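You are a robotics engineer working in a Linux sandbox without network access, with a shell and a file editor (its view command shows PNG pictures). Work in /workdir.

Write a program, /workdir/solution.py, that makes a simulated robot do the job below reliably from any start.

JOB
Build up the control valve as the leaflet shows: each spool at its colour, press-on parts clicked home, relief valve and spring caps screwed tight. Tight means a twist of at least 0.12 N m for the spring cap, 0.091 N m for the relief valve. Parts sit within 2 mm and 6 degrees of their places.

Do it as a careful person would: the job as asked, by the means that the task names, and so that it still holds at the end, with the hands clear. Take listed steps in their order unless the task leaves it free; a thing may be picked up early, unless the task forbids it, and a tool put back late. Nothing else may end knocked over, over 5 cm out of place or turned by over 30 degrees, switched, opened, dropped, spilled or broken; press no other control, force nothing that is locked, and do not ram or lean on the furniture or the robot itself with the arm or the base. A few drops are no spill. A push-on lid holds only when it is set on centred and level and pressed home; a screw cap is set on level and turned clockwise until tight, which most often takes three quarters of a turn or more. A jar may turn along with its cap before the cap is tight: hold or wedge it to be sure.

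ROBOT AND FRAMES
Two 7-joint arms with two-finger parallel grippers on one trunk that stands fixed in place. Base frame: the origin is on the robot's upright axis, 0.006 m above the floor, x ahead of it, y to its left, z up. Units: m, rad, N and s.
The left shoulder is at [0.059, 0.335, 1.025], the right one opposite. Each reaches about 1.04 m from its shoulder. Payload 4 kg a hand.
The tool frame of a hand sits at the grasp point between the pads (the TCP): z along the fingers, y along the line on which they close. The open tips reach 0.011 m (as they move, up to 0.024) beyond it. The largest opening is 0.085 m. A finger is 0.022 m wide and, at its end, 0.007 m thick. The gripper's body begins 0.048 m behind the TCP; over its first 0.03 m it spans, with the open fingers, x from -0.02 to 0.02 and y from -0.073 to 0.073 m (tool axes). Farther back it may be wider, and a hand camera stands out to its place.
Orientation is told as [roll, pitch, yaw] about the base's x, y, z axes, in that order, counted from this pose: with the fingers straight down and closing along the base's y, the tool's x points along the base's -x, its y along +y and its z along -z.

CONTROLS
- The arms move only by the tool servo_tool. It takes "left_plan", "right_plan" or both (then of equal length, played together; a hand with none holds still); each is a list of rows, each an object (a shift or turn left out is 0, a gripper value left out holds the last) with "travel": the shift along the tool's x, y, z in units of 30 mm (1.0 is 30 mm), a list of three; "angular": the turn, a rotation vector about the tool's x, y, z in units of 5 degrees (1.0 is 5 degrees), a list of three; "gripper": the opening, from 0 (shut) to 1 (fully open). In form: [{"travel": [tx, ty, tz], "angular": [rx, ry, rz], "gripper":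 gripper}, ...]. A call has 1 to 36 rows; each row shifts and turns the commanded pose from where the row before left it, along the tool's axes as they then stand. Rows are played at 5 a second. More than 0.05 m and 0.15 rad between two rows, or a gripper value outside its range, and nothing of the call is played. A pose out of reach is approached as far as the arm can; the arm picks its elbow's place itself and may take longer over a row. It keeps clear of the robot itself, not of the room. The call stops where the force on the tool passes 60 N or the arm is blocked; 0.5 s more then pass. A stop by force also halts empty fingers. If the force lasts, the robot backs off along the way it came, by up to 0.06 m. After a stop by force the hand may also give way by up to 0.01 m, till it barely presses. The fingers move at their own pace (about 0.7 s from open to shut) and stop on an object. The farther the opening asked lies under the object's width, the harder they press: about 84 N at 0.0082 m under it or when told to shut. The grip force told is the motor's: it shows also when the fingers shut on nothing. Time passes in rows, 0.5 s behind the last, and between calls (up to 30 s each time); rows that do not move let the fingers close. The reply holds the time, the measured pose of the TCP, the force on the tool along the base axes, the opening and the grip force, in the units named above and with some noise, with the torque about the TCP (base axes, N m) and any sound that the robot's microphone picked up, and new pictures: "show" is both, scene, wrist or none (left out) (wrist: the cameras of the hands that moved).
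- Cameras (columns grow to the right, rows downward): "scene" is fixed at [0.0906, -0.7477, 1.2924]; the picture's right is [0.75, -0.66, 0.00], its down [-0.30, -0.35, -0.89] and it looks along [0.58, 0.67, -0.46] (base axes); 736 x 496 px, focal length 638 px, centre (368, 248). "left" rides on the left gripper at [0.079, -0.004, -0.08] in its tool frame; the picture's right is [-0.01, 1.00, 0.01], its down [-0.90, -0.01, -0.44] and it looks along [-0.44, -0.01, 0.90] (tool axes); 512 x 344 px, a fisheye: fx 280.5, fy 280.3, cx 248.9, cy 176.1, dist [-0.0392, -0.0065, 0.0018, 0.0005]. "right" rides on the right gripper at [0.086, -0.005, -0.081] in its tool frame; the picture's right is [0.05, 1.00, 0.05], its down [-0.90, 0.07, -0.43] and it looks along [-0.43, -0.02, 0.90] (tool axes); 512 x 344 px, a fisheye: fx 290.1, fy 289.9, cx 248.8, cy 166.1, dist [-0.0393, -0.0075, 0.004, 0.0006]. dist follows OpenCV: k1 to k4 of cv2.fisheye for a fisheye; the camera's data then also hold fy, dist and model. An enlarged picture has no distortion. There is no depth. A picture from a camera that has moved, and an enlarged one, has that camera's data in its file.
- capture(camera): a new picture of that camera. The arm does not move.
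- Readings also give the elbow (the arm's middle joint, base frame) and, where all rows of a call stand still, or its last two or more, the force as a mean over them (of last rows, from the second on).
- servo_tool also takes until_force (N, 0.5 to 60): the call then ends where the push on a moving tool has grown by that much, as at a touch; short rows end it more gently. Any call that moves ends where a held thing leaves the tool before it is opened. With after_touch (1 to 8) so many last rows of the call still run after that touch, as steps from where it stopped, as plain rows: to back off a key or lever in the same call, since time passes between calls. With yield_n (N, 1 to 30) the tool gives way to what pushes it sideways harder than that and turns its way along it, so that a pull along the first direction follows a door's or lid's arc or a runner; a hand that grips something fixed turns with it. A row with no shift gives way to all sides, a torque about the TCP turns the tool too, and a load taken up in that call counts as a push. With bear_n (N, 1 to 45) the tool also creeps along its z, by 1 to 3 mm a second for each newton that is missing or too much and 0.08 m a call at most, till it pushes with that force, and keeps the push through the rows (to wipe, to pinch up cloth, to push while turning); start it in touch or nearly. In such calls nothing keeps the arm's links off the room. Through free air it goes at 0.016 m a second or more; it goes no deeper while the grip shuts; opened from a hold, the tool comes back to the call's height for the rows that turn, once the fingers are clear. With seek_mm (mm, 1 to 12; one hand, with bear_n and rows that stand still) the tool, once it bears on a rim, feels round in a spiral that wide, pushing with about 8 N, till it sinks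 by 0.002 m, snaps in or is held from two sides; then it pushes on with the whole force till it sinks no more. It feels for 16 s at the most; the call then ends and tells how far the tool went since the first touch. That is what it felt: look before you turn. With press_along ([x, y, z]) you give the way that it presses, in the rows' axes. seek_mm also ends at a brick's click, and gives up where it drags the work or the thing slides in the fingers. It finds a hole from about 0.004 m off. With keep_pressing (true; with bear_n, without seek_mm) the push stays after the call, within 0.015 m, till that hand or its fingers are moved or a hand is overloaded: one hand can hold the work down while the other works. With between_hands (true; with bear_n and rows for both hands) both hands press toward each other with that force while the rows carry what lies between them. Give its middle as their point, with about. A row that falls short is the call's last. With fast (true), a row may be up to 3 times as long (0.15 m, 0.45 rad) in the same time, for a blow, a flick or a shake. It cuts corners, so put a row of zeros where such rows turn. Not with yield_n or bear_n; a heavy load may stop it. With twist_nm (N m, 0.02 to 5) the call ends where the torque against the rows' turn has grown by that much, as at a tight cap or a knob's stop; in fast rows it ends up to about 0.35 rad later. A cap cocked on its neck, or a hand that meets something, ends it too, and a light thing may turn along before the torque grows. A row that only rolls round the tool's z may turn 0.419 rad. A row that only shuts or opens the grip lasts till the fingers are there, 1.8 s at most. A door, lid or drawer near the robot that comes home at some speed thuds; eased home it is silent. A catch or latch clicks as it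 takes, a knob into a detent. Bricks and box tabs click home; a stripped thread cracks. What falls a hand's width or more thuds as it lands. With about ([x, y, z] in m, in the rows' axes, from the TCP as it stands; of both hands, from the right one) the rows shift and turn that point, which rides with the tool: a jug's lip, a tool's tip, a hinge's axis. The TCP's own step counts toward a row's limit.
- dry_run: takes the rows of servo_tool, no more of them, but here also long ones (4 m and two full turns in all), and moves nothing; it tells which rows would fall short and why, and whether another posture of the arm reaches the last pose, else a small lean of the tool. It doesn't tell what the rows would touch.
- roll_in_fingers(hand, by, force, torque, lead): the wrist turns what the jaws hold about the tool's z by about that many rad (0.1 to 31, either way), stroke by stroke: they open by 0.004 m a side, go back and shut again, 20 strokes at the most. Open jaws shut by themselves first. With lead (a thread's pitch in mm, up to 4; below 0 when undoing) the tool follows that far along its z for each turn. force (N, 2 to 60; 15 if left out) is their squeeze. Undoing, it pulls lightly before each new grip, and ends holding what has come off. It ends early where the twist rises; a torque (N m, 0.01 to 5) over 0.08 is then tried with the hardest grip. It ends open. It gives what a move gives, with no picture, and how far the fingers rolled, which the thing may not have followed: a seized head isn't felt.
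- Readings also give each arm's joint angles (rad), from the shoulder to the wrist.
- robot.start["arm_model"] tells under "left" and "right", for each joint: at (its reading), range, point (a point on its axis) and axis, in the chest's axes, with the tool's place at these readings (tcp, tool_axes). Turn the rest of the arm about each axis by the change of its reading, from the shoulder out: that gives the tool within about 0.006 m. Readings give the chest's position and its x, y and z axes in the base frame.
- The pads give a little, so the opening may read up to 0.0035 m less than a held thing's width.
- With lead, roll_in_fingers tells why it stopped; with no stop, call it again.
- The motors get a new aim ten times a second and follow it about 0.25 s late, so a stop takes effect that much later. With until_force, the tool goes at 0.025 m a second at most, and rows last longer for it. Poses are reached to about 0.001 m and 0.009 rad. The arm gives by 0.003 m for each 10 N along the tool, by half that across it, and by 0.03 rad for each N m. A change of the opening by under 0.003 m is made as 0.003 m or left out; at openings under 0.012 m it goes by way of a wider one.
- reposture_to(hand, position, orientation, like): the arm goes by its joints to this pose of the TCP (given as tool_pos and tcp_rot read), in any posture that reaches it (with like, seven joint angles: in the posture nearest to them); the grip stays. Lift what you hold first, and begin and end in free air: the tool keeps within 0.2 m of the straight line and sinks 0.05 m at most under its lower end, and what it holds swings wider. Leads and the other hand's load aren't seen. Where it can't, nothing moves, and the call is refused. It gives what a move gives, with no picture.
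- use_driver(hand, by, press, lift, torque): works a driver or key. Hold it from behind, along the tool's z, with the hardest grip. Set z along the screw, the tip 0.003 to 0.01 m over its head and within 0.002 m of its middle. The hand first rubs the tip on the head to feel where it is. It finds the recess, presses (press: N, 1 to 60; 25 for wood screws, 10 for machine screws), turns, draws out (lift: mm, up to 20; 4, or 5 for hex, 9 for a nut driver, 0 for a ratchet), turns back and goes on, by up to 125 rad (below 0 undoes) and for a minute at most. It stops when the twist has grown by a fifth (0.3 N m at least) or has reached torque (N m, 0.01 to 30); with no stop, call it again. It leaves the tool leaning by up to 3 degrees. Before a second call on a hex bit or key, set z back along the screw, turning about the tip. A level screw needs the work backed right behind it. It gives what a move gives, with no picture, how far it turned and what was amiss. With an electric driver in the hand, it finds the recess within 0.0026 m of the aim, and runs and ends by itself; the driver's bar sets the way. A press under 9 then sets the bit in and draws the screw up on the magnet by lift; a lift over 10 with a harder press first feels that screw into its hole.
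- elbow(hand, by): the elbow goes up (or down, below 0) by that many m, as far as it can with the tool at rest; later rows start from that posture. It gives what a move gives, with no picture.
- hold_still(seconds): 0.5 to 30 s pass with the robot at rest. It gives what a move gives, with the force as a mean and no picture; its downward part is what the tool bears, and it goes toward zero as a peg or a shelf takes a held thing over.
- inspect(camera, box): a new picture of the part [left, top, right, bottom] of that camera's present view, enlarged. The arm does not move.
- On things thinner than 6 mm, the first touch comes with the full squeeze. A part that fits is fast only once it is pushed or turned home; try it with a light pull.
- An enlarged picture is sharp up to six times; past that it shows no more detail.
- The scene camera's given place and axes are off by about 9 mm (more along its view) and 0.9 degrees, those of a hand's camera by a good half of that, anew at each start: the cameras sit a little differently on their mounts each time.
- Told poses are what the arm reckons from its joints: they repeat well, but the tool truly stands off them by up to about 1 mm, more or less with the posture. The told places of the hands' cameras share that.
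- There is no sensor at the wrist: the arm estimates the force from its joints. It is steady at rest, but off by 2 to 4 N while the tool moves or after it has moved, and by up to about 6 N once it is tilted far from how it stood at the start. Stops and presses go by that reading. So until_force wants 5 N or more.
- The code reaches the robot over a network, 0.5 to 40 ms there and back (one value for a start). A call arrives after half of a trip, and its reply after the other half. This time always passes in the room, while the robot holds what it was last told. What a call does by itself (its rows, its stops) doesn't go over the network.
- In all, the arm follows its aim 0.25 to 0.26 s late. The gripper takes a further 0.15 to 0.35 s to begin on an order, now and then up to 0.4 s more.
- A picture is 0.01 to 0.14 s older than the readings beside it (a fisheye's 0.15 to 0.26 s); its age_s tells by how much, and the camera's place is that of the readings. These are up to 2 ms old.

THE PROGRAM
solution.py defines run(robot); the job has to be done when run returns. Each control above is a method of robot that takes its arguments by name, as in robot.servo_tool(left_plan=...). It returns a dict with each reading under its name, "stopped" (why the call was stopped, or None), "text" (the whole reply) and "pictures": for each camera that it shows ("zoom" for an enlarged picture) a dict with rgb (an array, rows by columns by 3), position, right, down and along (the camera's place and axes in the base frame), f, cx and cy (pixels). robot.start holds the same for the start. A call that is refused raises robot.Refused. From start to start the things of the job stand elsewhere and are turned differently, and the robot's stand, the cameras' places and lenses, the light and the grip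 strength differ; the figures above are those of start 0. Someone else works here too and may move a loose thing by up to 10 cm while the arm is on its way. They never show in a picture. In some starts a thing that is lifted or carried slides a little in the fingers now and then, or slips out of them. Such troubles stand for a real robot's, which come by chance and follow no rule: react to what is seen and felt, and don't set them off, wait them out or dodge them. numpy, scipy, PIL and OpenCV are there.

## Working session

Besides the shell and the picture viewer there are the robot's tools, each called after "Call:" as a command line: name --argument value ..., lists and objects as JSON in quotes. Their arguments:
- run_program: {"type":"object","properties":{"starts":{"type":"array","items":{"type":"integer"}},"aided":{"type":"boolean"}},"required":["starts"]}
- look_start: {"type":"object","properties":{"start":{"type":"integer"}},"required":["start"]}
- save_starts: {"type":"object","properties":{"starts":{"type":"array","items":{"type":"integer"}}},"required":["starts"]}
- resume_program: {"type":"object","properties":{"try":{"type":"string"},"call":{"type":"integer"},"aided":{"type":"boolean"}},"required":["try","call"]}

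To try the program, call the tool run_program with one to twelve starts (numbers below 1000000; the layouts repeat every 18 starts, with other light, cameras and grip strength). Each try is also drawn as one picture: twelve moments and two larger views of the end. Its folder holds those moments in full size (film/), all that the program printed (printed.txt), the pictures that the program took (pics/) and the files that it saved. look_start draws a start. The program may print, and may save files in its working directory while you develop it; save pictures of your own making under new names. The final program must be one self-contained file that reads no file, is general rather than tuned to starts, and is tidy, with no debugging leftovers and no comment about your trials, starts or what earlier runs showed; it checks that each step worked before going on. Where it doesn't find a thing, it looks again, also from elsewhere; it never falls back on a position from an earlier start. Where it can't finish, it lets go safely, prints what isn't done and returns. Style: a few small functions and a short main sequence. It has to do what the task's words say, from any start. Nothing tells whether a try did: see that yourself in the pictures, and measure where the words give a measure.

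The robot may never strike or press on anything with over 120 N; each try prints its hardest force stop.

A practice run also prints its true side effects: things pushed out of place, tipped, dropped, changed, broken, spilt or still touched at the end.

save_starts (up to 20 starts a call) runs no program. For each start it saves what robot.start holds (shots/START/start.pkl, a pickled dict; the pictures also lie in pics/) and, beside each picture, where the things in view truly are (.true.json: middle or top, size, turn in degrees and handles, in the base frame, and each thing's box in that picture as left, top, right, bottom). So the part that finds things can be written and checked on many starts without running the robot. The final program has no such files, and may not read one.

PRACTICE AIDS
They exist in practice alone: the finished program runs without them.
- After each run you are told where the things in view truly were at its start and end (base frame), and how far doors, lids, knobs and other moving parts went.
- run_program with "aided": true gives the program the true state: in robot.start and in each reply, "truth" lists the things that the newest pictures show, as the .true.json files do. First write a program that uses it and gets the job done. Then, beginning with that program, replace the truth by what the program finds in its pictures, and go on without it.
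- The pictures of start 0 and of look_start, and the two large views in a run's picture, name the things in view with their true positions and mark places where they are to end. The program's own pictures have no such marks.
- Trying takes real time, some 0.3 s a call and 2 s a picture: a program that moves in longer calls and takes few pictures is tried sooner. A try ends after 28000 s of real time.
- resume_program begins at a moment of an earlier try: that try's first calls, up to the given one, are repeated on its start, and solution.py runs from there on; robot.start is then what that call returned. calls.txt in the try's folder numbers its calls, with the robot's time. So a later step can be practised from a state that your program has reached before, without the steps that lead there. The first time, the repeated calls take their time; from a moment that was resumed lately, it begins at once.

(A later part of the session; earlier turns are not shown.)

```bash
cd /workdir && cat src/d_valve.py src/e_parts.py src/f_bench.py
```

```text
# ---------------------------------------------------------------- the valve body

BORES = np.array([[0, 58.0, 0], [0, 0, 0], [0, -58.0, 0]])
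MARKS = BORES + [-34.5, 0, 0]
PORTS = np.array([[-33.5, 87.0, 0], [-33.5, -29.0, 0]])
RELIEF_PORT = np.array([0, 116.0, 0])
LANDMARKS = np.vstack([MARKS, PORTS, RELIEF_PORT])
HOLE_RADII = (9.1, 9.1, 10.2)
MARK_HALF = 9.0


@dataclass
class Body:
    """The top face: origin at the middle bore, x away from the marks, y toward the relief port."""
    origin: np.ndarray
    yaw: float
    mm: float

    def at(self, local):
        return self.origin + self.mm * Rotation.from_euler("z", self.yaw).apply(
            np.reshape(local, (-1, 3))).reshape(np.shape(local))

    def solids(self):
        """The block, its base plate, the fittings on its front and the bosses on its top."""
        boxes = [[(-50, 24), (-87, 143), (-105, 0)], [(-55, 32), (-110, 166), (-105, -92)]]
        boxes += [[(-56, -50), (y - 15, y + 15), (-105, 0)] for y in BORES[:, 1]]
        boss = np.vstack([15.5 * CIRCLE, 15.5 * CIRCLE + 8.5 * UP])
        return [self.at(corners(box)) for box in boxes] + [self.at(bore + boss) for bore in BORES]


def body_likeness(view, body):
    """How much darker the holes are than the grey paint round them."""
    ring = np.array([heading(a) for a in np.arange(8) * TURN / 8])
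    holes = LANDMARKS[3:, None]
    if not view.shows(body.at(LANDMARKS)).all():
        return 0.0
    inside = np.median(view.colours(body.at(holes + 4 * ring))[..., 2], 1)
    around = np.median(view.colours(body.at(holes + 15 * ring)), 1)
    if hsv(around)[1].max() > 0.33:
        return 0.0
    return np.min(1 - inside / (around[:, 2] + 1))


def spot_body(views, z=0.84):
    """A first guess of the body, from its three colour marks in a row."""
    grid = level_grid(np.arange(0.3, 0.9, 0.001), np.arange(-0.45, 0.45, 0.001), z)
    guesses = []
    for view in views:
        shown = view.shows(grid)
        patches = [[(name, grid[int(round(v)), int(round(u))]) for (u, v), _ in
                    blobs(ndimage.binary_opening(mask & shown, iterations=2), 80, 700)]
                   for name, mask in paints(view.colours(grid)).items()]
        for (first, a), (second, b) in itertools.permutations(sum(patches, []), 2):
            for i, j in ((0, 1), (1, 2), (0, 2)):
                mm = np.linalg.norm(a - b) / (BORES[i, 1] - BORES[j, 1])
                if first != second and 0.00085 < mm < 0.0012:
                    body = Body(np.zeros(3), np.arctan2(b[0] - a[0], a[1] - b[1]), mm)
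                    body.origin = a - body.at(MARKS[i] - [8, 0, 0])
                    guesses.append((body_likeness(view, body), body))
    likeness, body = max(guesses, key=lambda guess: guess[0], default=(0, None))
    return body if likeness > 0.4 else None


def landmark_outline(index):
    """Points on a landmark's edge, from the landmark, and their outward normals."""
    if index >= len(MARKS):
        normals = np.array([heading(a) for a in np.arange(48) * TURN / 48])
        return normals * HOLE_RADII[index - len(MARKS)], normals
    run = np.linspace(-1, 1, 12)[:, None]
    points = [run * [0, 6, 0], run * [4, 0, 0] + [-7, MARK_HALF, 0], run * [4, 0, 0] + [-7, -MARK_HALF, 0]]
    return np.vstack(points), np.repeat([[1.0, 0, 0], [0, 1, 0], [0, -1, 0]], 12, 0)


def find_landmark(view, body, index, doubt):
    """The pixel of a mark's back edge or a hole's middle, if it lies within `doubt` mm."""
    edge, normals = landmark_outline(index)
    middle = LANDMARKS[index]
    paint = np.median(view.colours(body.at(level_grid(np.arange(-6, 19, 2), np.arange(-20, 21, 2), 0) + middle)), (0, 1))
    steps = np.arange(-doubt, doubt + 0.1, 0.75)
    shifts = level_grid(steps, steps, 0).reshape(-1, 1, 3)

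    def unlike(offset):
        seen = view.colours(body.at(middle + shifts + edge + offset * normals))
        return np.minimum(np.linalg.norm(seen - paint, axis=-1) / np.linalg.norm(paint), 0.4).mean(1)

    contrast = unlike(-1.5) + unlike(-3) - unlike(0.7) - unlike(2.2)
    middle = middle + shifts[np.argmax(contrast), 0]
    if contrast.max() < 0.3 or not view.shows(body.at(middle + edge + 2 * normals)).all():
        return None
    depth = np.arange(2.5, -2.5, -0.05)
    seen = view.colours(body.at(middle + edge[:, None] + normals[:, None] * depth[:, None]))
    slope = np.linalg.norm(ndimage.gaussian_filter1d(seen, 3, axis=1, order=1), axis=-1)
    peaks = (slope >= ndimage.maximum_filter1d(slope, 9, axis=1)) & (slope > 0.25 * slope.max(1, keepdims=True))
    offsets = depth[np.argmax(peaks, 1)]
    design = np.c_[normals[:, :2], np.ones(len(edge))]
    fit = least_squares(lambda x: design @ x - offsets, np.zeros(3), loss="cauchy", f_scale=0.15)
    if np.median(np.abs(fit.fun)) > 0.3:
        return None
    return view.pixels(body.at(middle + [*fit.x[:2], 0]))


def adjust(views, body, doubt, top=None):
    """Fits the body and the camera's mount to the landmarks seen, and to the height felt."""
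    sightings = [(view, index, find_landmark(view, body, index, doubt))
                 for view in views for index in range(len(LANDMARKS))]
    sightings = [sighting for sighting in sightings if sighting[2] is not None]
    if len(sightings) < 12:
        raise Trouble("the valve body's marks and holes do not show")

    def misfit(x):
        places = Body(x[:3], x[3], x[4] / 1000).at(LANDMARKS)
        for view in views:
            view.correct(x[5:])
        errors = [view.pixels(places[index]) - pixel for view, index, pixel in sightings]
        return np.r_[np.ravel(errors), x[5:8] / 0.01, x[8:] / 0.02, 0 if top is None else (x[2] - top) / 0.0003]

    first = np.r_[body.origin, body.yaw, body.mm * 1000, np.zeros(6)]
    fit = least_squares(misfit, first, loss="soft_l1", x_scale=0.001)
    x = fit.x
    log('adjust', len(sightings), 'rms', np.sqrt(np.mean(fit.fun[:-7] ** 2)).round(2), 'max', np.abs(fit.fun).max().round(2), x[:5], x[5:] * 1000)  #DBG
    return Body(x[:3], x[3], x[4] / 1000), x[5:]


# ---------------------------------------------------------------- the loose parts

@dataclass(frozen=True)
class Kind:
    """A round part. Its profile, from the foot up, and its further edges are (height, radius) pairs."""
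    name: str
    tint: str
    profile: tuple
    grip: tuple             # the heights between which the pads take it
    rings: tuple = ()
    knurl: tuple = ()       # heights at which a knurl tells its top
    squeeze: float = 0.0035

    @property
    def length(self):
        return self.profile[-1][0]

    @property
    def radius(self):
        return max(radius for _, radius in self.profile)

    def radius_at(self, heights):
        return np.interp(heights, *zip(*self.profile), left=0, right=0)


PLUG = Kind("port plug", "pale", ((0, 7.8), (8.2, 8.2), (8.2, 10.9), (10.4, 10.9), (10.4, 7), (22.2, 7), (23, 6.2)),
            grip=(13.5, 22.2))
RELIEF = Kind("relief valve", "grey", ((0, 7), (22, 7), (22, 9), (33.6, 9), (33.6, 13.4), (47.6, 13.4), (47.6, 5), (64, 5)),
              grip=(37, 47.6), squeeze=0.0045)
TAMPER = Kind("tamper cap", "orange", ((0, 8.9), (18.6, 8.9), (20, 7.5)), grip=(6, 18.6), rings=((0, 5.3), (14.8, 8.9)))
SEAL = Kind("seal", "green", ((0, 11.8), (10, 11.8)), grip=(4, 10), rings=((0, 8.3), (10, 8.3)))
SPOOL = Kind("spool", "grey", ((0, 7.5), (91.8, 7.5), (91.8, 10.3), (97.8, 10.3), (97.8, 5.9), (131, 5.9), (132, 4.9)),
             grip=(104, 131), squeeze=0.008)
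SPRING = Kind("spring", "dark", ((0, 8.5), (1, 9), (24.8, 9), (25.8, 8.5)), grip=(10, 24.8), rings=((0, 6.9), (25.8, 6.9)))
RETAINER = Kind("retainer", "amber", ((0, 9.9), (11.3, 9.9), (12.1, 9.2)), grip=(3, 11.3), rings=((0, 6.2),))
CAP = Kind("spring cap", "grey", ((0, 18.4), (60, 18.4), (61.4, 17)), grip=(30, 60), rings=((0, 15.6), (57.3, 18.4)),
           knurl=(45, 48, 51, 54), squeeze=0.008)
KINDS = PLUG, RELIEF, TAMPER, SEAL, SPOOL, SPRING, RETAINER, CAP


@dataclass(eq=False)
class Part:
    """`axis` points from the part's foot to its top; `mm` is the length of one mm of its kind."""
    kind: Kind
    middle: np.ndarray
    axis: np.ndarray
    mm: float
    colour: str = ""
    likeness: float = 1.0

    def along(self, height):
        return self.middle + self.axis * (height - self.kind.length / 2) * self.mm

    def frame(self, toward):
        front = unit(toward - (toward @ self.axis) * self.axis)
        return np.array([front, np.cross(self.axis, front), self.axis])

    def ring(self, height, radius):
        return self.along(height) + radius * self.mm * CIRCLE @ self.frame(np.eye(3)[np.argmin(abs(self.axis))])

    def solids(self):
        return [np.vstack(pair) for pair in itertools.pairwise(self.ring(*step) for step in self.kind.profile)]

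    def resting(self, spot, axis):
        """The same part as it would rest on that spot."""
        rise = self.kind.length / 2 if abs(axis[2]) > 0.5 else self.kind.radius
        return replace(self, middle=spot + rise * self.mm * UP, axis=axis)

    def outline(self, eye):
        """Points on the edges that show from `eye`, and the edges' directions there."""
        frame = self.frame(eye - self.middle)
        eye = frame @ (eye - self.along(0)) / self.mm
        kind = self.kind
        points = [CIRCLE * radius + z * UP for z, radius in kind.profile + kind.rings]
        runs = [np.cross(UP, CIRCLE)] * len(points)
        heights = np.arange(0.7, kind.length - 1, 1.5)
        radii = kind.radius_at(heights)
        forward = np.minimum(radii / eye[0], 1)
        points += [np.c_[radii * forward, side * radii * np.sqrt(1 - forward ** 2), heights] for side in (-1, 1)]
        runs += [np.tile(UP, (len(line), 1)) for line in points[len(runs):]]
        points, runs = np.vstack(points), np.vstack(runs)
        rays = points + (eye - points) / np.linalg.norm(eye) * np.geomspace(0.6, 60, 14)[:, None, None]
        hidden = np.any(np.hypot(rays[..., 0], rays[..., 1]) < kind.radius_at(rays[..., 2]) - 0.1, 0)
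        return self.along(0) + self.mm * points[~hidden] @ frame, runs[~hidden] @ frame


def fit_edges(views, part, ground, shifts=np.eye(3)[:2], span=0.004):
    """Shifts the part, and turns it if it lies, till its edges are those of the pictures; also tells how well."""
    spin = UP * (abs(part.axis[2]) < 0.5)
    steps = np.array(list(itertools.product((0, -1, 1, -2, 2), repeat=len(shifts) + int(spin[2]))))
    lever = max(part.kind.length / 2, part.kind.radius) * part.mm
    for step in span / 2 ** np.arange(1, np.log2(span / 0.0001)):
        moves = step * steps[:, :len(shifts)] @ np.array(shifts)
        turns = Rotation.from_rotvec(step / lever * steps[:, -1:] * spin).as_matrix()
        strengths = []
        for view in views:
            points, runs = part.outline(view.place)
            shown = view.shows(points) & ~ground.hides(points, view.place)
            points = (points[shown] - part.middle) @ turns.transpose(0, 2, 1) + part.middle + moves[:, None]
            strengths.append(view.edges(points, runs[shown] @ turns.transpose(0, 2, 1), 0.5 * step))
        strengths = np.hstack(strengths)
        best = np.argmax(strengths.sum(1))
        part = replace(part, middle=part.middle + moves[best], axis=turns[best] @ part.axis)
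    return part, strengths[best].sum() / (len(strengths[best]) + 10)


def fit_tint(views, part, span):
    """Shifts the part to where its tint fills its outline and ends there; also tells how well."""
    half = int((span + np.hypot(part.kind.length / 2, part.kind.radius) * part.mm * 1.3) / CELL) + 3
    line = np.arange(-half, half + 1) * CELL
    grid = level_grid(line, line, 0) + part.middle
    corners, scores = np.vstack(part.solids()), 0
    for view in views:
        rays = corners - view.place
        shadow = view.place + rays * (part.middle[2] - view.place[2]) / rays[:, 2:]
        inside = np.float32(filled(grid.shape[:2], [(shadow - grid[0, 0])[:, 1::-1] / CELL]))
        core, rim = cv2.erode(inside, None), cv2.dilate(inside, None) - inside
        tint = np.where(view.shows(grid), view.within(view.tints[part.kind.tint], grid), 0.3)
        scores = scores + cv2.filter2D(tint, -1, core / core.sum() - rim / rim.sum()) / len(views)
    scores[np.linalg.norm(grid - part.middle, axis=-1) > span] = -1
    best = np.unravel_index(np.argmax(cv2.blur(scores, (3, 3))), scores.shape)
    return replace(part, middle=grid[best]), scores[best]


def marking(views, part):
    """From -1 to 1: whether the part's knurl shows where it should."""
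    found = []
    for view, height in itertools.product(views, part.kind.knurl):
        points = part.ring(height, part.kind.radius)
        facing = (points - part.along(height)) / (part.kind.radius * part.mm)
        shown = view.shows(points) & (facing @ unit(view.place - part.along(height)) > 0.3)
        found += list(view.detail(points)[shown])
    return np.tanh(np.log(np.mean(found) / 0.009 + 0.01)) if len(found) > 10 else 0.0


def paint_at(views, points):
    """The spool colour that these points have, if any."""
    seen = np.vstack([view.colours(points)[view.shows(points)] for view in views] + [np.zeros(3)])
    count, name = max((mask.sum(), name) for name, mask in paints(seen).items())
    return name if count > 0.2 * len(seen) else ""


def identify(views, spot, mm, ground, kinds):
    """The part that rests at this spot, on whichever face, or None."""
    near = level_grid(np.arange(-5, 6) * CELL, np.arange(-5, 6) * CELL, 0.008) + spot
    views = [view for view in views if view.shows(spot) and not ground.hides(near[5], view.place)[5]]
    found = []
    for kind in kinds:
        if not any(view.within(view.tints[kind.tint], near).mean() > 0.2 for view in views):
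            continue
        part, span = Part(kind, spot, UP, mm), max(0.008, 0.3 * kind.length * mm)
        lying = [fit_tint(views, part.resting(spot, axis), span) for axis in CIRCLE[:20:1 if kind.length > 30 else 2]]
        for part, fill in (fit_tint(views, part.resting(spot, UP), span), max(lying, key=lambda fit: fit[1])):
            for way in ((1,) if kind in (SEAL, SPRING) else (1, -1)) * int(fill > 0.25):
                fitted, edges = fit_edges(views, replace(part, axis=way * part.axis), ground)
                found.append((edges + 0.3 * fill + 0.06 * marking(views, fitted) + 0.02 * fitted.axis[2], fitted))
    log('identify', spot[:2], len(views), *[f"| {f[1].kind.name} {f[1].axis[2]:.0f} {f[0]:.2f}" for f in sorted(found, key=lambda f: -f[0])[:3]])  #DBG
    score, part = max(found, key=lambda fit: fit[0], default=(0, None))
    if score < 0.55:
        return None
    return replace(part, likeness=score, colour=paint_at(views, part.ring(95, 9)) if part.kind is SPOOL else "")


# ---------------------------------------------------------------- the bench

MAP_X, MAP_Y = np.arange(0.1, 1.15, CELL), np.arange(-0.75, 0.75, CELL)
RACK = np.array([(-100, 100), (-22, 22), (0, 69)])
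SLOTS = np.outer([-1.5, -0.5, 0.5, 1.5], [49.85, 0, 0])


def cells(points):
    return (points[..., :2] - [MAP_X[0], MAP_Y[0]]) / CELL


class Ground:
    """A map of heights."""

    def __init__(self, heights, solids=()):
        tops = np.zeros((len(MAP_X), len(MAP_Y)), np.float32)
        for solid in sorted(solids, key=lambda solid: solid[:, 2].max()):
            cv2.fillConvexPoly(tops, cv2.convexHull(np.int32(cells(solid)[:, ::-1] * 16)), solid[:, 2].max(), shift=4)
        self.heights = np.maximum(tops, np.float32(heights))

    def under(self, points):
        i, j = np.moveaxis(np.int64(cells(points) + 0.5), -1, 0)
        return self.heights[i.clip(0, len(MAP_X) - 1), j.clip(0, len(MAP_Y) - 1)]

    def clearance(self, points):
        return np.min(points[..., 2] - self.under(points))

    def widened(self, margin):
        size = 2 * round(margin / CELL) + 1
        return Ground(cv2.dilate(self.heights, cv2.getStructuringElement(cv2.MORPH_ELLIPSE, (size, size))))

    def hides(self, points, eye):
        rays = points + (eye - points) * np.linspace(0.005, 0.5, 30)[:, None, None]
        return np.any(rays[..., 2] < self.under(rays) - 0.002, 0)


def share(views, tint, z, solids=()):
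    """For each cell of the map at that height: in what share of the pictures it has this tint; NaN if in none."""
    grid, seen, tinted = level_grid(MAP_X, MAP_Y, z), 0, 0
    for view in views:
        free = view.free & ~ndimage.binary_dilation(view.cover(solids), iterations=2)
        state = view.within(free * (1 + np.uint8(view.tints[tint])), grid)
        seen, tinted = seen + (state > 0), tinted + (state > 1)
    return tinted / np.where(seen, seen, np.nan)


def find_rack(light, table, mm):
    """The rack, by its top in a map of what is light."""
    fits = []
    for yaw in np.radians(np.arange(0, 180, 2)):
        outline = Body(np.zeros(3), yaw, mm).at(corners(RACK))[:, 1::-1] / CELL + 70
        inside = np.float32(filled((141, 141), [outline]))
        rim = cv2.dilate(inside, None, iterations=4) - inside
        inside -= cv2.erode(inside, None, iterations=5)
        _, score, _, (j, i) = cv2.minMaxLoc(cv2.filter2D(light, -1, inside / inside.sum() - 1.2 * rim / rim.sum()))
        fits.append((score, yaw, MAP_X[i], MAP_Y[j]))
    score, yaw, x, y = max(fits)
    log('rack', np.array([score, yaw, x, y]))  #DBG
    if score < 0.25:
        raise Trouble("the rack does not show")
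    return Body(np.array([x, y, table]), yaw, mm)


def racked(views, slot, mm, ground):
    """The spool or relief valve that stands in this slot, or None."""
    spool, as_spool = fit_edges(views, Part(SPOOL, slot + 70.2 * mm * UP, UP, mm), ground)
    valve, as_valve = fit_edges(views, Part(RELIEF, slot + 74 * mm * UP, UP, mm), ground)
    spool.colour = paint_at(views, np.vstack([spool.ring(97.8, 8.5), spool.ring(95, 9.5)]))
    log('slot', spool.colour, round(as_spool, 2), round(as_valve, 2), (spool.middle - slot)[:2], (valve.middle - slot)[:2])  #DBG
    likeness, part = (as_spool, spool) if spool.colour and as_spool > as_valve else (as_valve, valve)
    return replace(part, likeness=0.3 + likeness) if likeness > 0.31 else None


def hull(mask):
    return filled(mask.shape, [np.argwhere(mask)[:, ::-1]])


def furniture(covered):
    """Heights of the large things: the leaflet leans back from its foot, the others stand upright."""
    heights = np.zeros(covered.shape)
    for _, mask in blobs(covered, 250, np.inf):
        mask = hull(mask)
        depth = ndimage.maximum_filter1d(np.cumsum(mask, 0), 41, axis=1) * CELL
        heights = np.maximum(heights, mask * (np.minimum(2.3 * depth, 0.27) if mask.sum() > 4000 else 0.27))
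    return heights


def matches(seats, parts):
    """For each seat, the likeliest part that suits it and is not yet taken, or None."""
    found = []
    for seat in seats:
        suited = [part for part in parts if seat.suits(part) and part not in found]
        found.append(max(suited, key=lambda part: part.likeness, default=None))
    return found


class Bench:
    """What is known of the bench: the fixed things, the loose parts and the parts already fitted."""

    def __init__(self, body):
        self.body, self.mm = body, body.mm
        self.table = body.origin[2] - 105 * body.mm
        self.loose, self.fitted = [], []

    def chart(self, views, seats):
        """Maps it all anew from pictures taken from high above, looking for the parts for these seats."""
        wood = share(views, "wood", self.table) > 0.5
        self.top = ndimage.binary_erosion(hull(max((mask for _, mask in blobs(wood, 500, np.inf)), key=np.sum)), iterations=2)
        light = np.nan_to_num(share(views, "light", self.table + RACK[2, 1] * self.mm), nan=1)
        rack = find_rack(np.float32(np.where(self.top, light, 1)), self.table, self.mm)
        self.blocks = self.body.solids() + [rack.at(corners(RACK))]
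        self.fixed = Ground(self.table, self.blocks)
        self.loose = list(filter(None, (racked(views, slot, self.mm, self.fixed) for slot in rack.at(SLOTS))))
        for limit in (0.25, 0.45, 0.7):
            missing = {seat.kind for seat, part in zip(seats, matches(seats, self.loose)) if not part}
            for (j, i), _ in blobs(self.covered(views, limit), 20, 2000):
                part = identify(views, np.array([MAP_X[round(i)], MAP_Y[round(j)], self.table]), self.mm, self.fixed, missing)
                if part and all(np.linalg.norm(part.middle - other.middle) > 0.012 for other in self.loose):
                    self.loose.append(part)
            self.loose = list(filter(None, matches(seats, self.loose)))
        self.scenery = Ground(self.table + furniture(self.covered(views, 0.25)), self.blocks)

    def covered(self, views, limit):
        """Where something not yet known covers the bench top."""
        known = self.blocks + [solid for part in self.loose + self.fitted for solid in part.solids()]
        mask = self.top & (share(views, "wood", self.table + 0.005, known) < limit)
        mask = ndimage.binary_opening(ndimage.binary_fill_holes(ndimage.binary_closing(mask)), iterations=2)
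        for _, large in blobs(mask, 4000, np.inf):
            mask |= np.maximum.accumulate(large)
        return mask

    def ground(self, without=()):
        """The heights of everything but these parts."""
        parts = [part for part in self.loose + self.fitted if part not in without]
        return Ground(self.scenery.heights, [solid for part in parts for solid in part.solids()])

    def rise(self, part):
        """How far the part has to be lifted to be free of the rack or body that it stands in."""
        return max(0.015, self.fixed.under(part.middle) - part.along(0)[2] + 0.02)

    def free_spots(self, without):
        """The roomiest spot in each of several parts of the bench top."""
        room = ndimage.distance_transform_edt(self.top & (self.ground(without).heights < self.table + 0.002)) * CELL
        grid = level_grid(MAP_X, MAP_Y, self.table)
        for x, y in ((0.46, -0.08), (0.46, 0.08), (0.55, -0.25), (0.55, 0.25), (0.66, -0.42), (0.66, 0.42)):
            merit = np.minimum(room, 0.1) - 3 * np.linalg.norm(grid - [x, y, self.table], axis=-1) ** 2 - (room < 0.04)
            yield grid.reshape(-1, 3)[np.argmax(merit)]
```

```bash
cd /workdir && cat src/g_plan.py src/h_seat.py src/i_look.py; cat dev/lib.py dev/pics.py dev/log.sh tmp/x_drop.py
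```

```text
# ---------------------------------------------------------------- choosing grasps and ways

RELAY = 3.0     # the cost of setting a part down and taking it anew


@dataclass(frozen=True, eq=False)
class Hold:
    """How a part sits in the fingers: its middle and axis in the tool's axes."""
    middle: np.ndarray
    axis: np.ndarray
    lean: float
    width: float
    cost: float


@dataclass
class Grasp:
    """A way for a hand to take a part where it is, or to leave it there from `fall` above."""
    part: Part
    hand: Hand
    hold: Hold
    yaw: float
    tilt: float
    opening: float
    fall: float
    cost: float

    def pose(self, lift=0.0):
        angles = tilted(self.yaw, self.tilt)
        return self.hand.pose(self.part.middle - attitude(angles) @ self.hold.middle + (self.fall + lift) * UP, angles)


@functools.cache
def holds(kind, mm):
    """Holds across the part at every lean, with the pads' corners clear of the bench, and holds end to end."""
    (low, high), length, radius = np.array(kind.grip) * mm, kind.length * mm, kind.radius * mm
    found = []
    for lean in np.radians(np.arange(-175, 181, 5)):
        axis = np.array([np.sin(lean), 0, -np.cos(lean)])
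        way = 1 if axis[2] < 0.01 else -1
        sine, _, cosine = abs(axis)
        outward = np.array([np.copysign(cosine, way * axis[0]), 0, sine])
        width = 2 * mm * kind.radius_at(kind.length / 2 + way * (np.mean(kind.grip) - kind.length / 2))
        centred = min(0.008, (high - low) / 2) * sine + PAD * cosine
        shifted = centred + np.array([-0.007, -0.005, 0.005, 0.007]) if sine < 0.2 else \
            np.minimum(centred, [radius - 0.0025, max(radius - 0.0055, 0.004)])
        for beyond in {centred, *shifted}:
            spare = 2 * PAD * cosine - beyond
            corner = min(low, high - 0.005 - (spare * sine / cosine if spare > 0 else -spare * cosine / sine))
            middle = outward * (PAD * cosine - beyond) + way * axis * (length / 2 - corner - PAD * sine)
            found.append(Hold(middle + tip_length(width) * UP, axis, lean, width, 200 * abs(centred - beyond)))
        if kind not in (SPOOL, RELIEF):
            middle = (tip_length(length) - radius / 3) * UP
            found += [Hold(middle, np.array([0, side, 0]), lean, length, 2.0) for side in (-1, 1)]
    return found


def margins(ground):
    return [ground.widened(margin) for margin in (0.002, 0.006, 0.014)]


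def better(grasp, known):
    rival = known.get((grasp.hand, grasp.hold))
    return grasp.cost < (rival.cost if rival else np.inf)


def grasps(hands, part, grounds, floor, rise, easy_tilt=0.6):
    """For each hand and hold, the best grasp at which the hand has room and can rise straight up."""
    best = {}
    count = 24 if abs(part.axis[2]) > 0.9 else 4
    for yaw in np.arctan2(part.axis[1], part.axis[0]) + np.arange(count) * TURN / count:
        ahead, aside = heading(yaw) @ part.axis, heading(yaw + np.pi / 2) @ part.axis
        pitch = np.arctan2(ahead, part.axis[2] + abs(aside))
        for hold in holds(part.kind, part.mm):
            tilt = wrap(hold.lean + pitch)
            if abs(aside - hold.axis[1]) > 0.05 or not -0.7 < tilt < 1.1:
                continue
            axes = attitude(tilted(yaw, tilt))
            place = part.middle - axes @ hold.middle
            fall = max(0, floor + 0.0015 - place[2] - np.min(hand_points(hold.width) @ axes[2]))
            for slack, cost in ((0.016, 0), (0.008, 0.7)):
                opening = min(hold.width + slack, OPEN)
                points = place + fall * UP + hand_points(opening) @ axes.T
                tight, snug, roomy = (ground.clearance(points) - 0.001 for ground in grounds)
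                if tight < 0 or fall > 0.007:
                    continue
                cost += hold.cost + (tilt / easy_tilt) ** 2 + 2.5 * (snug < 0) + 0.6 * (roomy < 0) + 400 * fall
                for hand in hands:
                    strain = hand.strain(place + rise * UP, axes) + hand.strain(place, axes)
                    grasp = Grasp(part, hand, hold, yaw, tilt, opening, fall, cost + strain / 2 + 0.05 * abs(yaw % TURN - hand.aim[1][0]))
                    if better(grasp, best) and (roomy > 0 or all(
                            grounds[0].clearance(points + grasp.pose(lift)[0] - place) > 0 for lift in (0.06, 0.09, 0.12))):
                        best[hand, hold] = grasp
                if roomy >= 0:
                    break
    return best


def cheapest(sources, goals):
    """The cost and the two grasps of the best move from one of these sources to one of these goals."""
    pairs = [(take.cost + goal[key].cost, take, goal[key]) for source, goal in itertools.product(sources, goals)
             for key, take in source.items() if key in goal and not take.fall]
    return min(pairs, key=lambda pair: pair[0], default=(np.inf, None, None))


def takes(bench, hands, part):
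    return grasps(hands, part, margins(bench.ground([part])), bench.table, bench.rise(part))


def rests(bench, hands, part):
    """The grasps at free spots of the bench, for each way in which the part could rest there."""
    grounds = margins(bench.ground([part]))
    axes = [UP] * (part.kind not in (SPOOL, RELIEF)) + list(CIRCLE[::5]) * int(part.axis[2] < 0.9)
    return [grasps(hands, part.resting(spot, axis), grounds, bench.table, 0.03)
            for spot in bench.free_spots([part]) for axis in axes]


def next_move(bench, hands, parts, seat):
    """How to take which of these parts and where to leave it: in its seat, or at a rest on the way there."""
    leaves = grasps(hands, seat.part(bench.body, seat.rest), margins(bench.ground(seat.stack(bench))), 0, seat.rise(bench), 0.35)
    sources = [takes(bench, hands, part) for part in parts]
    move = cheapest(sources, [leaves])
    if move[0] > RELAY + 0.5:
        for relay in rests(bench, hands, min(parts, key=lambda part: part.axis[2])) * 3:
            to_go = RELAY + cheapest([relay], [leaves])[0]
            for key, grasp in relay.items():
                grasp = replace(grasp, cost=grasp.cost + to_go)
                if better(grasp, leaves):
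                    leaves[key] = grasp
        move = cheapest(sources, [leaves])
    if move[0] == np.inf:
        raise Trouble("no hand can take it there")
    log('MOVE', parts[0].kind.name, move[1].hand.side, f'cost {move[0]:.1f} lean {np.degrees(move[1].hold.lean):.0f} hc {move[1].hold.cost:.1f}', *[f'| {g.part.middle.round(3)} ax {g.part.axis.round(1)} yaw {g.yaw % TURN:.2f} tilt {np.degrees(g.tilt):.0f} c {g.cost:.1f} fall {g.fall*1000:.0f} open {(g.opening-g.hold.width)*1000:.0f}' for g in move[1:]])  #DBG
    return move[1:]


def vantage(bench, grasp):
    """A pose above the grasp, raised or turned as far as it takes for the camera to see the part."""
    hand, part, ground = grasp.hand, grasp.part, bench.ground([grasp.part])
    tight, choices = bench.ground().widened(0.002), [(2.0, grasp.pose(0.07))]
    for lift, turn in itertools.product((0.07, 0.13, 0.2), (0, -0.8, 0.8, -1.6, 1.6, -2.4, 2.4)):
        place, angles = hand.pose(grasp.pose()[0] + lift * UP, tilted(grasp.yaw + turn, np.clip(grasp.tilt, -0.36, 0.36)))
        axes = attitude(angles)
        if hand.strain(place, axes) < np.inf and tight.clearance(place + hand_points(grasp.opening) @ axes.T) > 0.005:
            hidden = ground.hides(part.ring(part.kind.grip[0], part.kind.radius), place + axes @ hand.camera_place).mean()
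            aside = abs((part.middle - place) @ axes[:, 1])
            choices.append((hidden + min(20 * aside, 0.6) + lift + 0.1 * abs(turn), (place, angles)))
    return min(choices, key=lambda choice: choice[0])[1]


def free_yaws(hand, place, width, ground):
    """The longest run of yaws through which the upright hand can turn at this place."""
    yaws = hand.easy_yaw(place) + np.linspace(-2.4, 2.4, 49)
    runs, _ = ndimage.label([hand.strain(place, axes) < np.inf and ground.clearance(place + hand_points(width) @ axes.T) > 0
                             for axes in map(attitude, map(tilted, yaws))])
    return yaws[runs == np.argmax(np.bincount(runs, minlength=2)[1:]) + 1]


def clear_way(hand, goal, points, ground):
    """The lowest way on which these points of the tool keep well clear: up and across, then down to the goal."""
    def raised(pose, level):
        return np.maximum(pose[0], [-1, -1, level]), pose[1]

    def line(start, end, *steps):
        return [hand.within_reach(*pose) for pose in between(start, end, *steps)]

    roomy = ground.widened(0.014)
    for level in np.arange(min(hand.aim[0][2], goal[0][2]), 1.25, 0.01):
        start, end = raised(hand.aim, level), raised(goal, level)
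        up = line(hand.aim, start, 0.025)
        if all(roomy.clearance(place + points @ attitude(angles).T) > 0.012 for place, angles in up[-1:] + line(start, end, 0.01, 0.07)):
            return up + up[-1:] + line(start, end), line(end, goal, 0.025)
    raise Trouble("there is no clear way")


# ---------------------------------------------------------------- the leaflet

@dataclass
class Seat:
    """A part's place on the body: the heights of its foot where it is let go and is home, and of the top there then."""
    kind: Kind
    where: np.ndarray
    rest: float
    home: float
    top: float
    clicks: bool = False
    twist: float = 0.0
    colour: str = ""
    turned: float = 0.0     # how far its part has been screwed in

    def __str__(self):
        return f"{self.colour} {self.kind.name}".strip()

    def suits(self, part):
        return (part.kind, part.colour) == (self.kind, self.colour)

    def part(self, body, foot):
        return Part(self.kind, body.at(self.where + (foot + self.kind.length / 2) * UP), UP, body.mm, self.colour)

    def stack(self, bench):
        """The parts already fitted at the same place."""
        return [part for part in bench.fitted if np.linalg.norm((part.middle - bench.body.at(self.where))[:2]) < 0.01]

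    def rise(self, bench):
        """How far above its rest the part has to come in from."""
        return bench.ground().under(bench.body.at(self.where)) - bench.body.at(self.rest * UP)[2] + 0.013


def leaflet(colours):
    """The seats in the leaflet's order; `colours` are those of the bores' marks."""
    bores, colours = BORES[::-1], colours[::-1]
    return [*(Seat(PLUG, port, -7, -8.2, 14.8, clicks=True) for port in PORTS[::-1]),
            Seat(RELIEF, RELIEF_PORT, -28.3, -33.6, 30.4, twist=0.091),
            Seat(TAMPER, RELIEF_PORT, 15.3, 14.1, 34.1, clicks=True),
            *(Seat(SEAL, bore, 7, 0, 10, clicks=True) for bore in bores),
            *(Seat(SPOOL, bore, -81.8, -81.8, 50.2, colour=colour) for bore, colour in zip(bores, colours)),
            *(Seat(SPRING, bore, 16, 16, 50.2) for bore in bores),
            *(Seat(RETAINER, bore, 43.2, 42, 54.1, clicks=True) for bore in bores),
            *(Seat(CAP, bore, 5.7, 0.3, 61.7, twist=0.12) for bore in bores[[1, 0, 2]])]


# ---------------------------------------------------------------- looking round

def overlook(hand, x, y):
    """A wide picture of the bench from high above this point."""
    eye = np.array([x, y, 1.19])
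    angles = tilted(hand.easy_yaw(eye), 0.3)
    hand.go(eye - attitude(angles) @ hand.camera_place, angles, width=OPEN)
    return hand.picture(eye - 0.45 * UP, 0.3)


def find_body(hand):
    for x, y in ((0.6, 0), (0.62, -0.12), (0.55, 0.08), (0.7, -0.05), (0.48, -0.05), (0.55, -0.25)):
        body = spot_body([overlook(hand, x, y)])
        if body:
            return body
    raise Trouble("the valve body does not show")


def calibrate(hand, body):
    """Measures the body and the camera's mount from five sides and by a touch; returns the marks' colours."""
    middle, views = body.at([-20, 29, 0]), []
    for spin, aside, height in ((2.2, 0, 0.08), (1.1, -0.08, 0.18), (0, 0, 0.08), (-1.1, 0.08, 0.18), (-2.2, 0, 0.12)):
        yaw = hand.easy_yaw(middle) - hand.sign * spin
        hand.go(middle + 0.04 * heading(yaw) + aside * heading(yaw - hand.sign * np.pi / 2) + height * UP, tilted(yaw))
        views.append(hand.picture(middle, 0.13))
    for doubt in (15, 6, 3):
        body, hand.mount = adjust(views, body, doubt)
    spot = min(body.at([[-30, 29, 0], [-28, 126, 0]]), key=lambda spot: np.linalg.norm(spot - hand.shoulder))
    hand.go(spot + 0.09 * UP, tilted(body.yaw - hand.sign * np.pi / 2), width=0)
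    hand.go(spot + 0.045 * UP)
    touched, top = hand.lower(spot), hand.place[2] - tip_length(0)
    hand.go(spot + 0.2 * UP, width=OPEN)
    if not touched:
        raise Trouble("the valve body is not where it seemed to be")
    hand.body, hand.mount = adjust(views, body, 3, top)
    patches = hand.body.at(MARKS[:, None] + 4 * CIRCLE - [7, 0, 0])
    hues = hsv(np.median([view.colours(patches) for view in views], (0, 2)))[0]
    return [("red", "yellow", "blue")[rank] for rank in np.argsort(np.argsort((hues + 60) % 360))]


def measure_valve(hands):
    """The body as both hands find it, and the colours of its marks."""
    for attempt in reversed(range(3)):
        try:
            body = find_body(hands[0])
            for hand in hands:
                colours = calibrate(hand, body)
                hand.go(*hand.parking)
                body = hand.body
            log('colours', colours)  #DBG
            other = hands[0].body
            return Body((body.origin + other.origin) / 2, (body.yaw + other.yaw) / 2, (body.mm + other.mm) / 2), colours
        except Trouble:
            log('TROUBLE in calibration', sys.exc_info()[1])  #DBG
            for hand in hands:
                hand.go(np.r_[hand.place[:2], 1.06], width=OPEN)
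                hand.go(*hand.parking)
            if not attempt:
                raise


import glob,pickle,sys,os,json,time
sys.path.insert(0,'/workdir/dev')
from mont import mont
exec(compile(''.join(open(f).read() for f in sorted(glob.glob('/workdir/src/*.py'))),'sol','exec'))
np.set_printoptions(precision=4, suppress=True, linewidth=200)
def load(f): return pickle.load(open(f,'rb'))
def told_mount(start,side):
    S=load(f'/workdir/shots/{start}/start.pkl'); c=S['pictures'][side]; A=Rotation.from_euler('xyz',S[side+'_tcp_rot']).as_matrix()@DOWN
    return (np.array(c['position'])-S[side+'_tool_pos'])@A, np.array([c[w] for w in ('right','down','along')])@A
def lv(f,m=None,width=0.085,side=None):
    p=load(f)
    if p['rgb'] is None: p['rgb']=cv2.imread(f[:-3]+'png')[...,::-1].copy()
    side=p.get('side',side)
    if 'place' not in p:
        cp,ca=told_mount(int(f.split('_start')[1].split('/')[0]),side)
        p['axes']=np.array([p[w] for w in ('right','down','along')]).T@ca; p['place']=np.array(p['position'])-p['axes']@cp; p['width']=width
    if m is None: m=p.get('mount',np.zeros(6))
    if isinstance(m,dict): m=m[side]
    v=View(p,m,[p['place']+corners(b)@p['axes'].T for b in finger_boxes(max(p['width']-0.002,0))]); v.side=side; v.truth=p.get('truth'); v.file=f; v.tcp=p['place']; v.axes=p['axes']; v.width=p['width']
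    return v
KIND={'port plug':PLUG,'relief valve':RELIEF,'tamper cap':TAMPER,'spool seal':SEAL,'centring spring':SPRING,'spring retainer':RETAINER,'spring cap':CAP}
def kind_of(n): return SPOOL if 'collared' in n else KIND.get(n)
def overlay(v,part,size=380,text='',pad=1.25):
    pts=part.outline(v.place)[0]; px=v.pixels(pts); c=(px.max(0)+px.min(0))/2; r=max((px.max(0)-px.min(0)).max()/2*pad,8); k=size/2/r
    M=np.array([[k,0,size/2-k*c[0]],[0,k,size/2-k*c[1]]])
    im=cv2.warpAffine(v.rgb[...,::-1].copy(),M,(size,size),flags=cv2.INTER_CUBIC)
    m=cv2.warpAffine(np.uint8(v.free),M,(size,size),borderValue=1); im[cv2.morphologyEx(m,cv2.MORPH_GRADIENT,np.ones((2,2),np.uint8))>0]=(0,255,0)
    for p,s in zip(px,v.shows(pts)):
        q=M@[*p,1]; cv2.circle(im,(int(q[0]*16),int(q[1]*16)),16,(255,0,255) if s else (0,255,255),-1,cv2.LINE_AA,4)
    for i,t in enumerate(text.split('\n')): cv2.putText(im,t,(3,13+14*i),0,0.42,(255,255,0),1)
    return im
def old_survey(st):
    if st in (0,4):
        d=f'/workdir/runs/011_start{st}/'; cal=load(d+'cal.pkl'); M={s:cal[s][3] for s in cal}
        return [lv(f,M) for f in sorted(glob.glob(d+'c0*.pkl'))[:8]]
    d=glob.glob(f'/workdir/runs/00[67]_start{st}/')[0]
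    return [lv(d+f'v{i}.pkl',side='right' if load(d+f'v{i}.pkl')['position'][1]<0 else 'left') for i in range(8)]
def survey_data(d):
    cal=load(d+'/cal.pkl'); M={s:cal[s][3] for s in cal}
    views=[lv(f'{d}/c{n:04d}.pkl',M) for s in cal for n in cal[s][4]]
    body=Body(*[(cal['left'][i]+cal['right'][i])/2 for i in range(3)])
    T={}
    for f in glob.glob(d+'/c0*.pkl'):
        for t in load(f)['truth'] or []:
            if kind_of(t['name']): T[tuple(t['centre'])]=t
    parts=[]
    for t in T.values():
        p=Part(kind_of(t['name']),np.array(t['centre']),UP if t['tilt']<30 else -UP if t['tilt']>150 else heading(np.radians(t['yaw'])),body.mm); p.name=t['name']
        if all(np.linalg.norm(p.middle-q.middle)>0.005 for q in parts): parts.append(p)
    return views,body,parts
def surveys(): return [d[:-8] for d in sorted(glob.glob('/workdir/runs/02[1-2]_start*/cal.pkl'))+['/workdir/runs/020_start6/cal.pkl']]
class FakeRobot:
    def __init__(s,st=0): s.start=load(f'/workdir/shots/{st}/start.pkl')
    def capture(s,camera): return s.start
def fake_hands():
    H=[Hand(FakeRobot(),s) for s in ('right','left')]
    for h in H: h.aim=h.pose(*h.parking)
    return H
def load_bench(d):
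    D=load(d+'/bench.pkl'); B=Bench(Body(*D['body'])); B.top=D['top']; B.blocks=D['blocks']; B.fixed=Ground(B.table,B.blocks); B.scenery=Ground(D['scenery'])
    B.loose=[Part([k for k in KINDS if k.name==n][0],m,a,B.mm,c) for n,m,a,c in D['loose']]; return B
def run_data(d,k=0):
    """survey k of a full run"""
    D=load(f'{d}/bench{k}.pkl'); fs=[f for f in sorted(glob.glob(d+'/c0*.pkl')) if (load(f).get('note') or [0])[0]=='survey' and load(f)['note'][1]==k]
    body=Body(*D['body']); T={}
    for f in fs:
        for t in load(f)['truth'] or []:
            if kind_of(t['name']): T[tuple(t['centre'])]=t
    parts=[]
    for t in T.values():
        p=Part(kind_of(t['name']),np.array(t['centre']),UP if t['tilt']<30 else -UP if t['tilt']>150 else heading(np.radians(t['yaw'])),body.mm); p.name=t['name']
        if all(np.linalg.norm(p.middle-q.middle)>0.005 for q in parts): parts.append(p)
    return [lv(f) for f in fs],body,parts,D
def noted(tag,pat='*'):
    for f in sorted(glob.glob(f'/workdir/runs/{pat}/c0*.pkl')):
        if int(f.split('/')[-2][:3])<24: continue
        n=load(f).get('note')
        if n and n[0]==tag: yield f,n
def K(n): return [k for k in KINDS if k.name==n][0]
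def run_bench(d,k=0):
    D=load(f'{d}/bench{k}.pkl'); B=Bench(Body(*D['body'])); B.top=D['top']; B.blocks=D['blocks']; B.fixed=Ground(B.table,B.blocks); B.scenery=Ground(D['scenery'])
    B.loose=[Part(K(n),m,a,B.mm,c) for n,m,a,c in D['loose']]; S=leaflet(['red','yellow','blue']); n=len(S)-D['left']
    B.fitted=[s.part(B.body,s.home) for s in S[:n]]; return B,S[n:]
def height_pic(B):
    im=cv2.applyColorMap(np.uint8(255*np.sqrt((B.ground().heights-B.table).clip(0,0.27)/0.27)),cv2.COLORMAP_JET); im[~B.top]//=2; return im[::-1,::-1]
import sys,glob; sys.path.insert(0,'/workdir/dev')
from mont import mont
fs=[]
for a in sys.argv[1:]:
    if '_start' in a: d='/workdir/runs/'+a.split('/')[-1]+'/'
    elif a=='end': fs+=glob.glob(d+'s*_end.png')
    else:
        c=sorted(glob.glob(d+'[cs][0-9]*.png'),key=lambda f:abs(int(f.split('/')[-1][1:5])-int(a))); fs.append(c[0])
n=len(fs); cols=n if n<=3 else 3 if n<=6 else 4
mont(fs,'/workdir/tmp/m.png',cols,min(450,1300//cols),min(450,1300//cols))
#!/bin/bash
# log.sh RUN lo hi [width]
awk -v lo=$2 -v hi=$3 '{n=substr($1,2)+0; if(n>=lo&&n<=hi) print}' $1/log.txt | sed -e 's/stops so far: [0-9]*, the hardest at [0-9]* N//; s/stopped in row \([0-9]*\) ([a-z]* hand): /STOP\1 /; s/; the commanded pose.*//; s/the force on the tool changed by as much as was asked/force/; s/the [a-z]* tool went since the first touch/went/; s/  */ /g; s/\[ /[/g' | cut -c1-${4:-220}


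PLAIN = [([0.0499, 0.823 , 1.2733]), ([ 0.1621, -0.8298,  1.1074]), ([ 0.1797, -0.8204,  1.3107])]
_bring = Fitter.bring
def bring(self, seat):
    pos = np.array(DBG['robot'].start['pictures']['scene']['position'])
    if 'drops' not in DBG:
        rng = DBG['rng'] = np.random.default_rng(int(abs(pos * [1, 7, 31]).sum() * 1e4))
        DBG['drops'] = [] if any(np.allclose(pos, p, atol=1e-5) for p in PLAIN) else [KINDS[i] for i in rng.permutation(7)[:3]]
    if seat.kind not in DBG['drops']:
        return _bring(self, seat)
    DBG['drops'].remove(seat.kind); rng = DBG['rng']; bench = self.bench
    take, _ = next_move(bench, self.hands, list(filter(seat.suits, bench.loose)), seat)
    self.look_at(take); take, _ = next_move(bench, self.hands, [take.part], seat); self.pick(take)
    hand = take.hand; spots = list(bench.free_spots([])); spot = spots[(2 if hand.side == 'right' else 3) + 2 * (seat.kind in (SPOOL, RELIEF))]
    angles = tilted(hand.easy_yaw(spot) + rng.choice([-1, 1]) * rng.uniform(0.9, 1.7), 0.95); axes = attitude(angles)
    low = min((np.vstack([hand_points(round(hand.width, 3))] + hand.load.solids()) @ axes.T)[:, 2])
    self.travel(hand, hand.pose(spot - axes @ hand.load.middle * [1, 1, 0] + (0.008 - low) * UP, angles))
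    self.release(take); hand.go(hand.aim[0] + 0.08 * UP)
    raise Trouble("TEST let go")
Fitter.bring = bring
```

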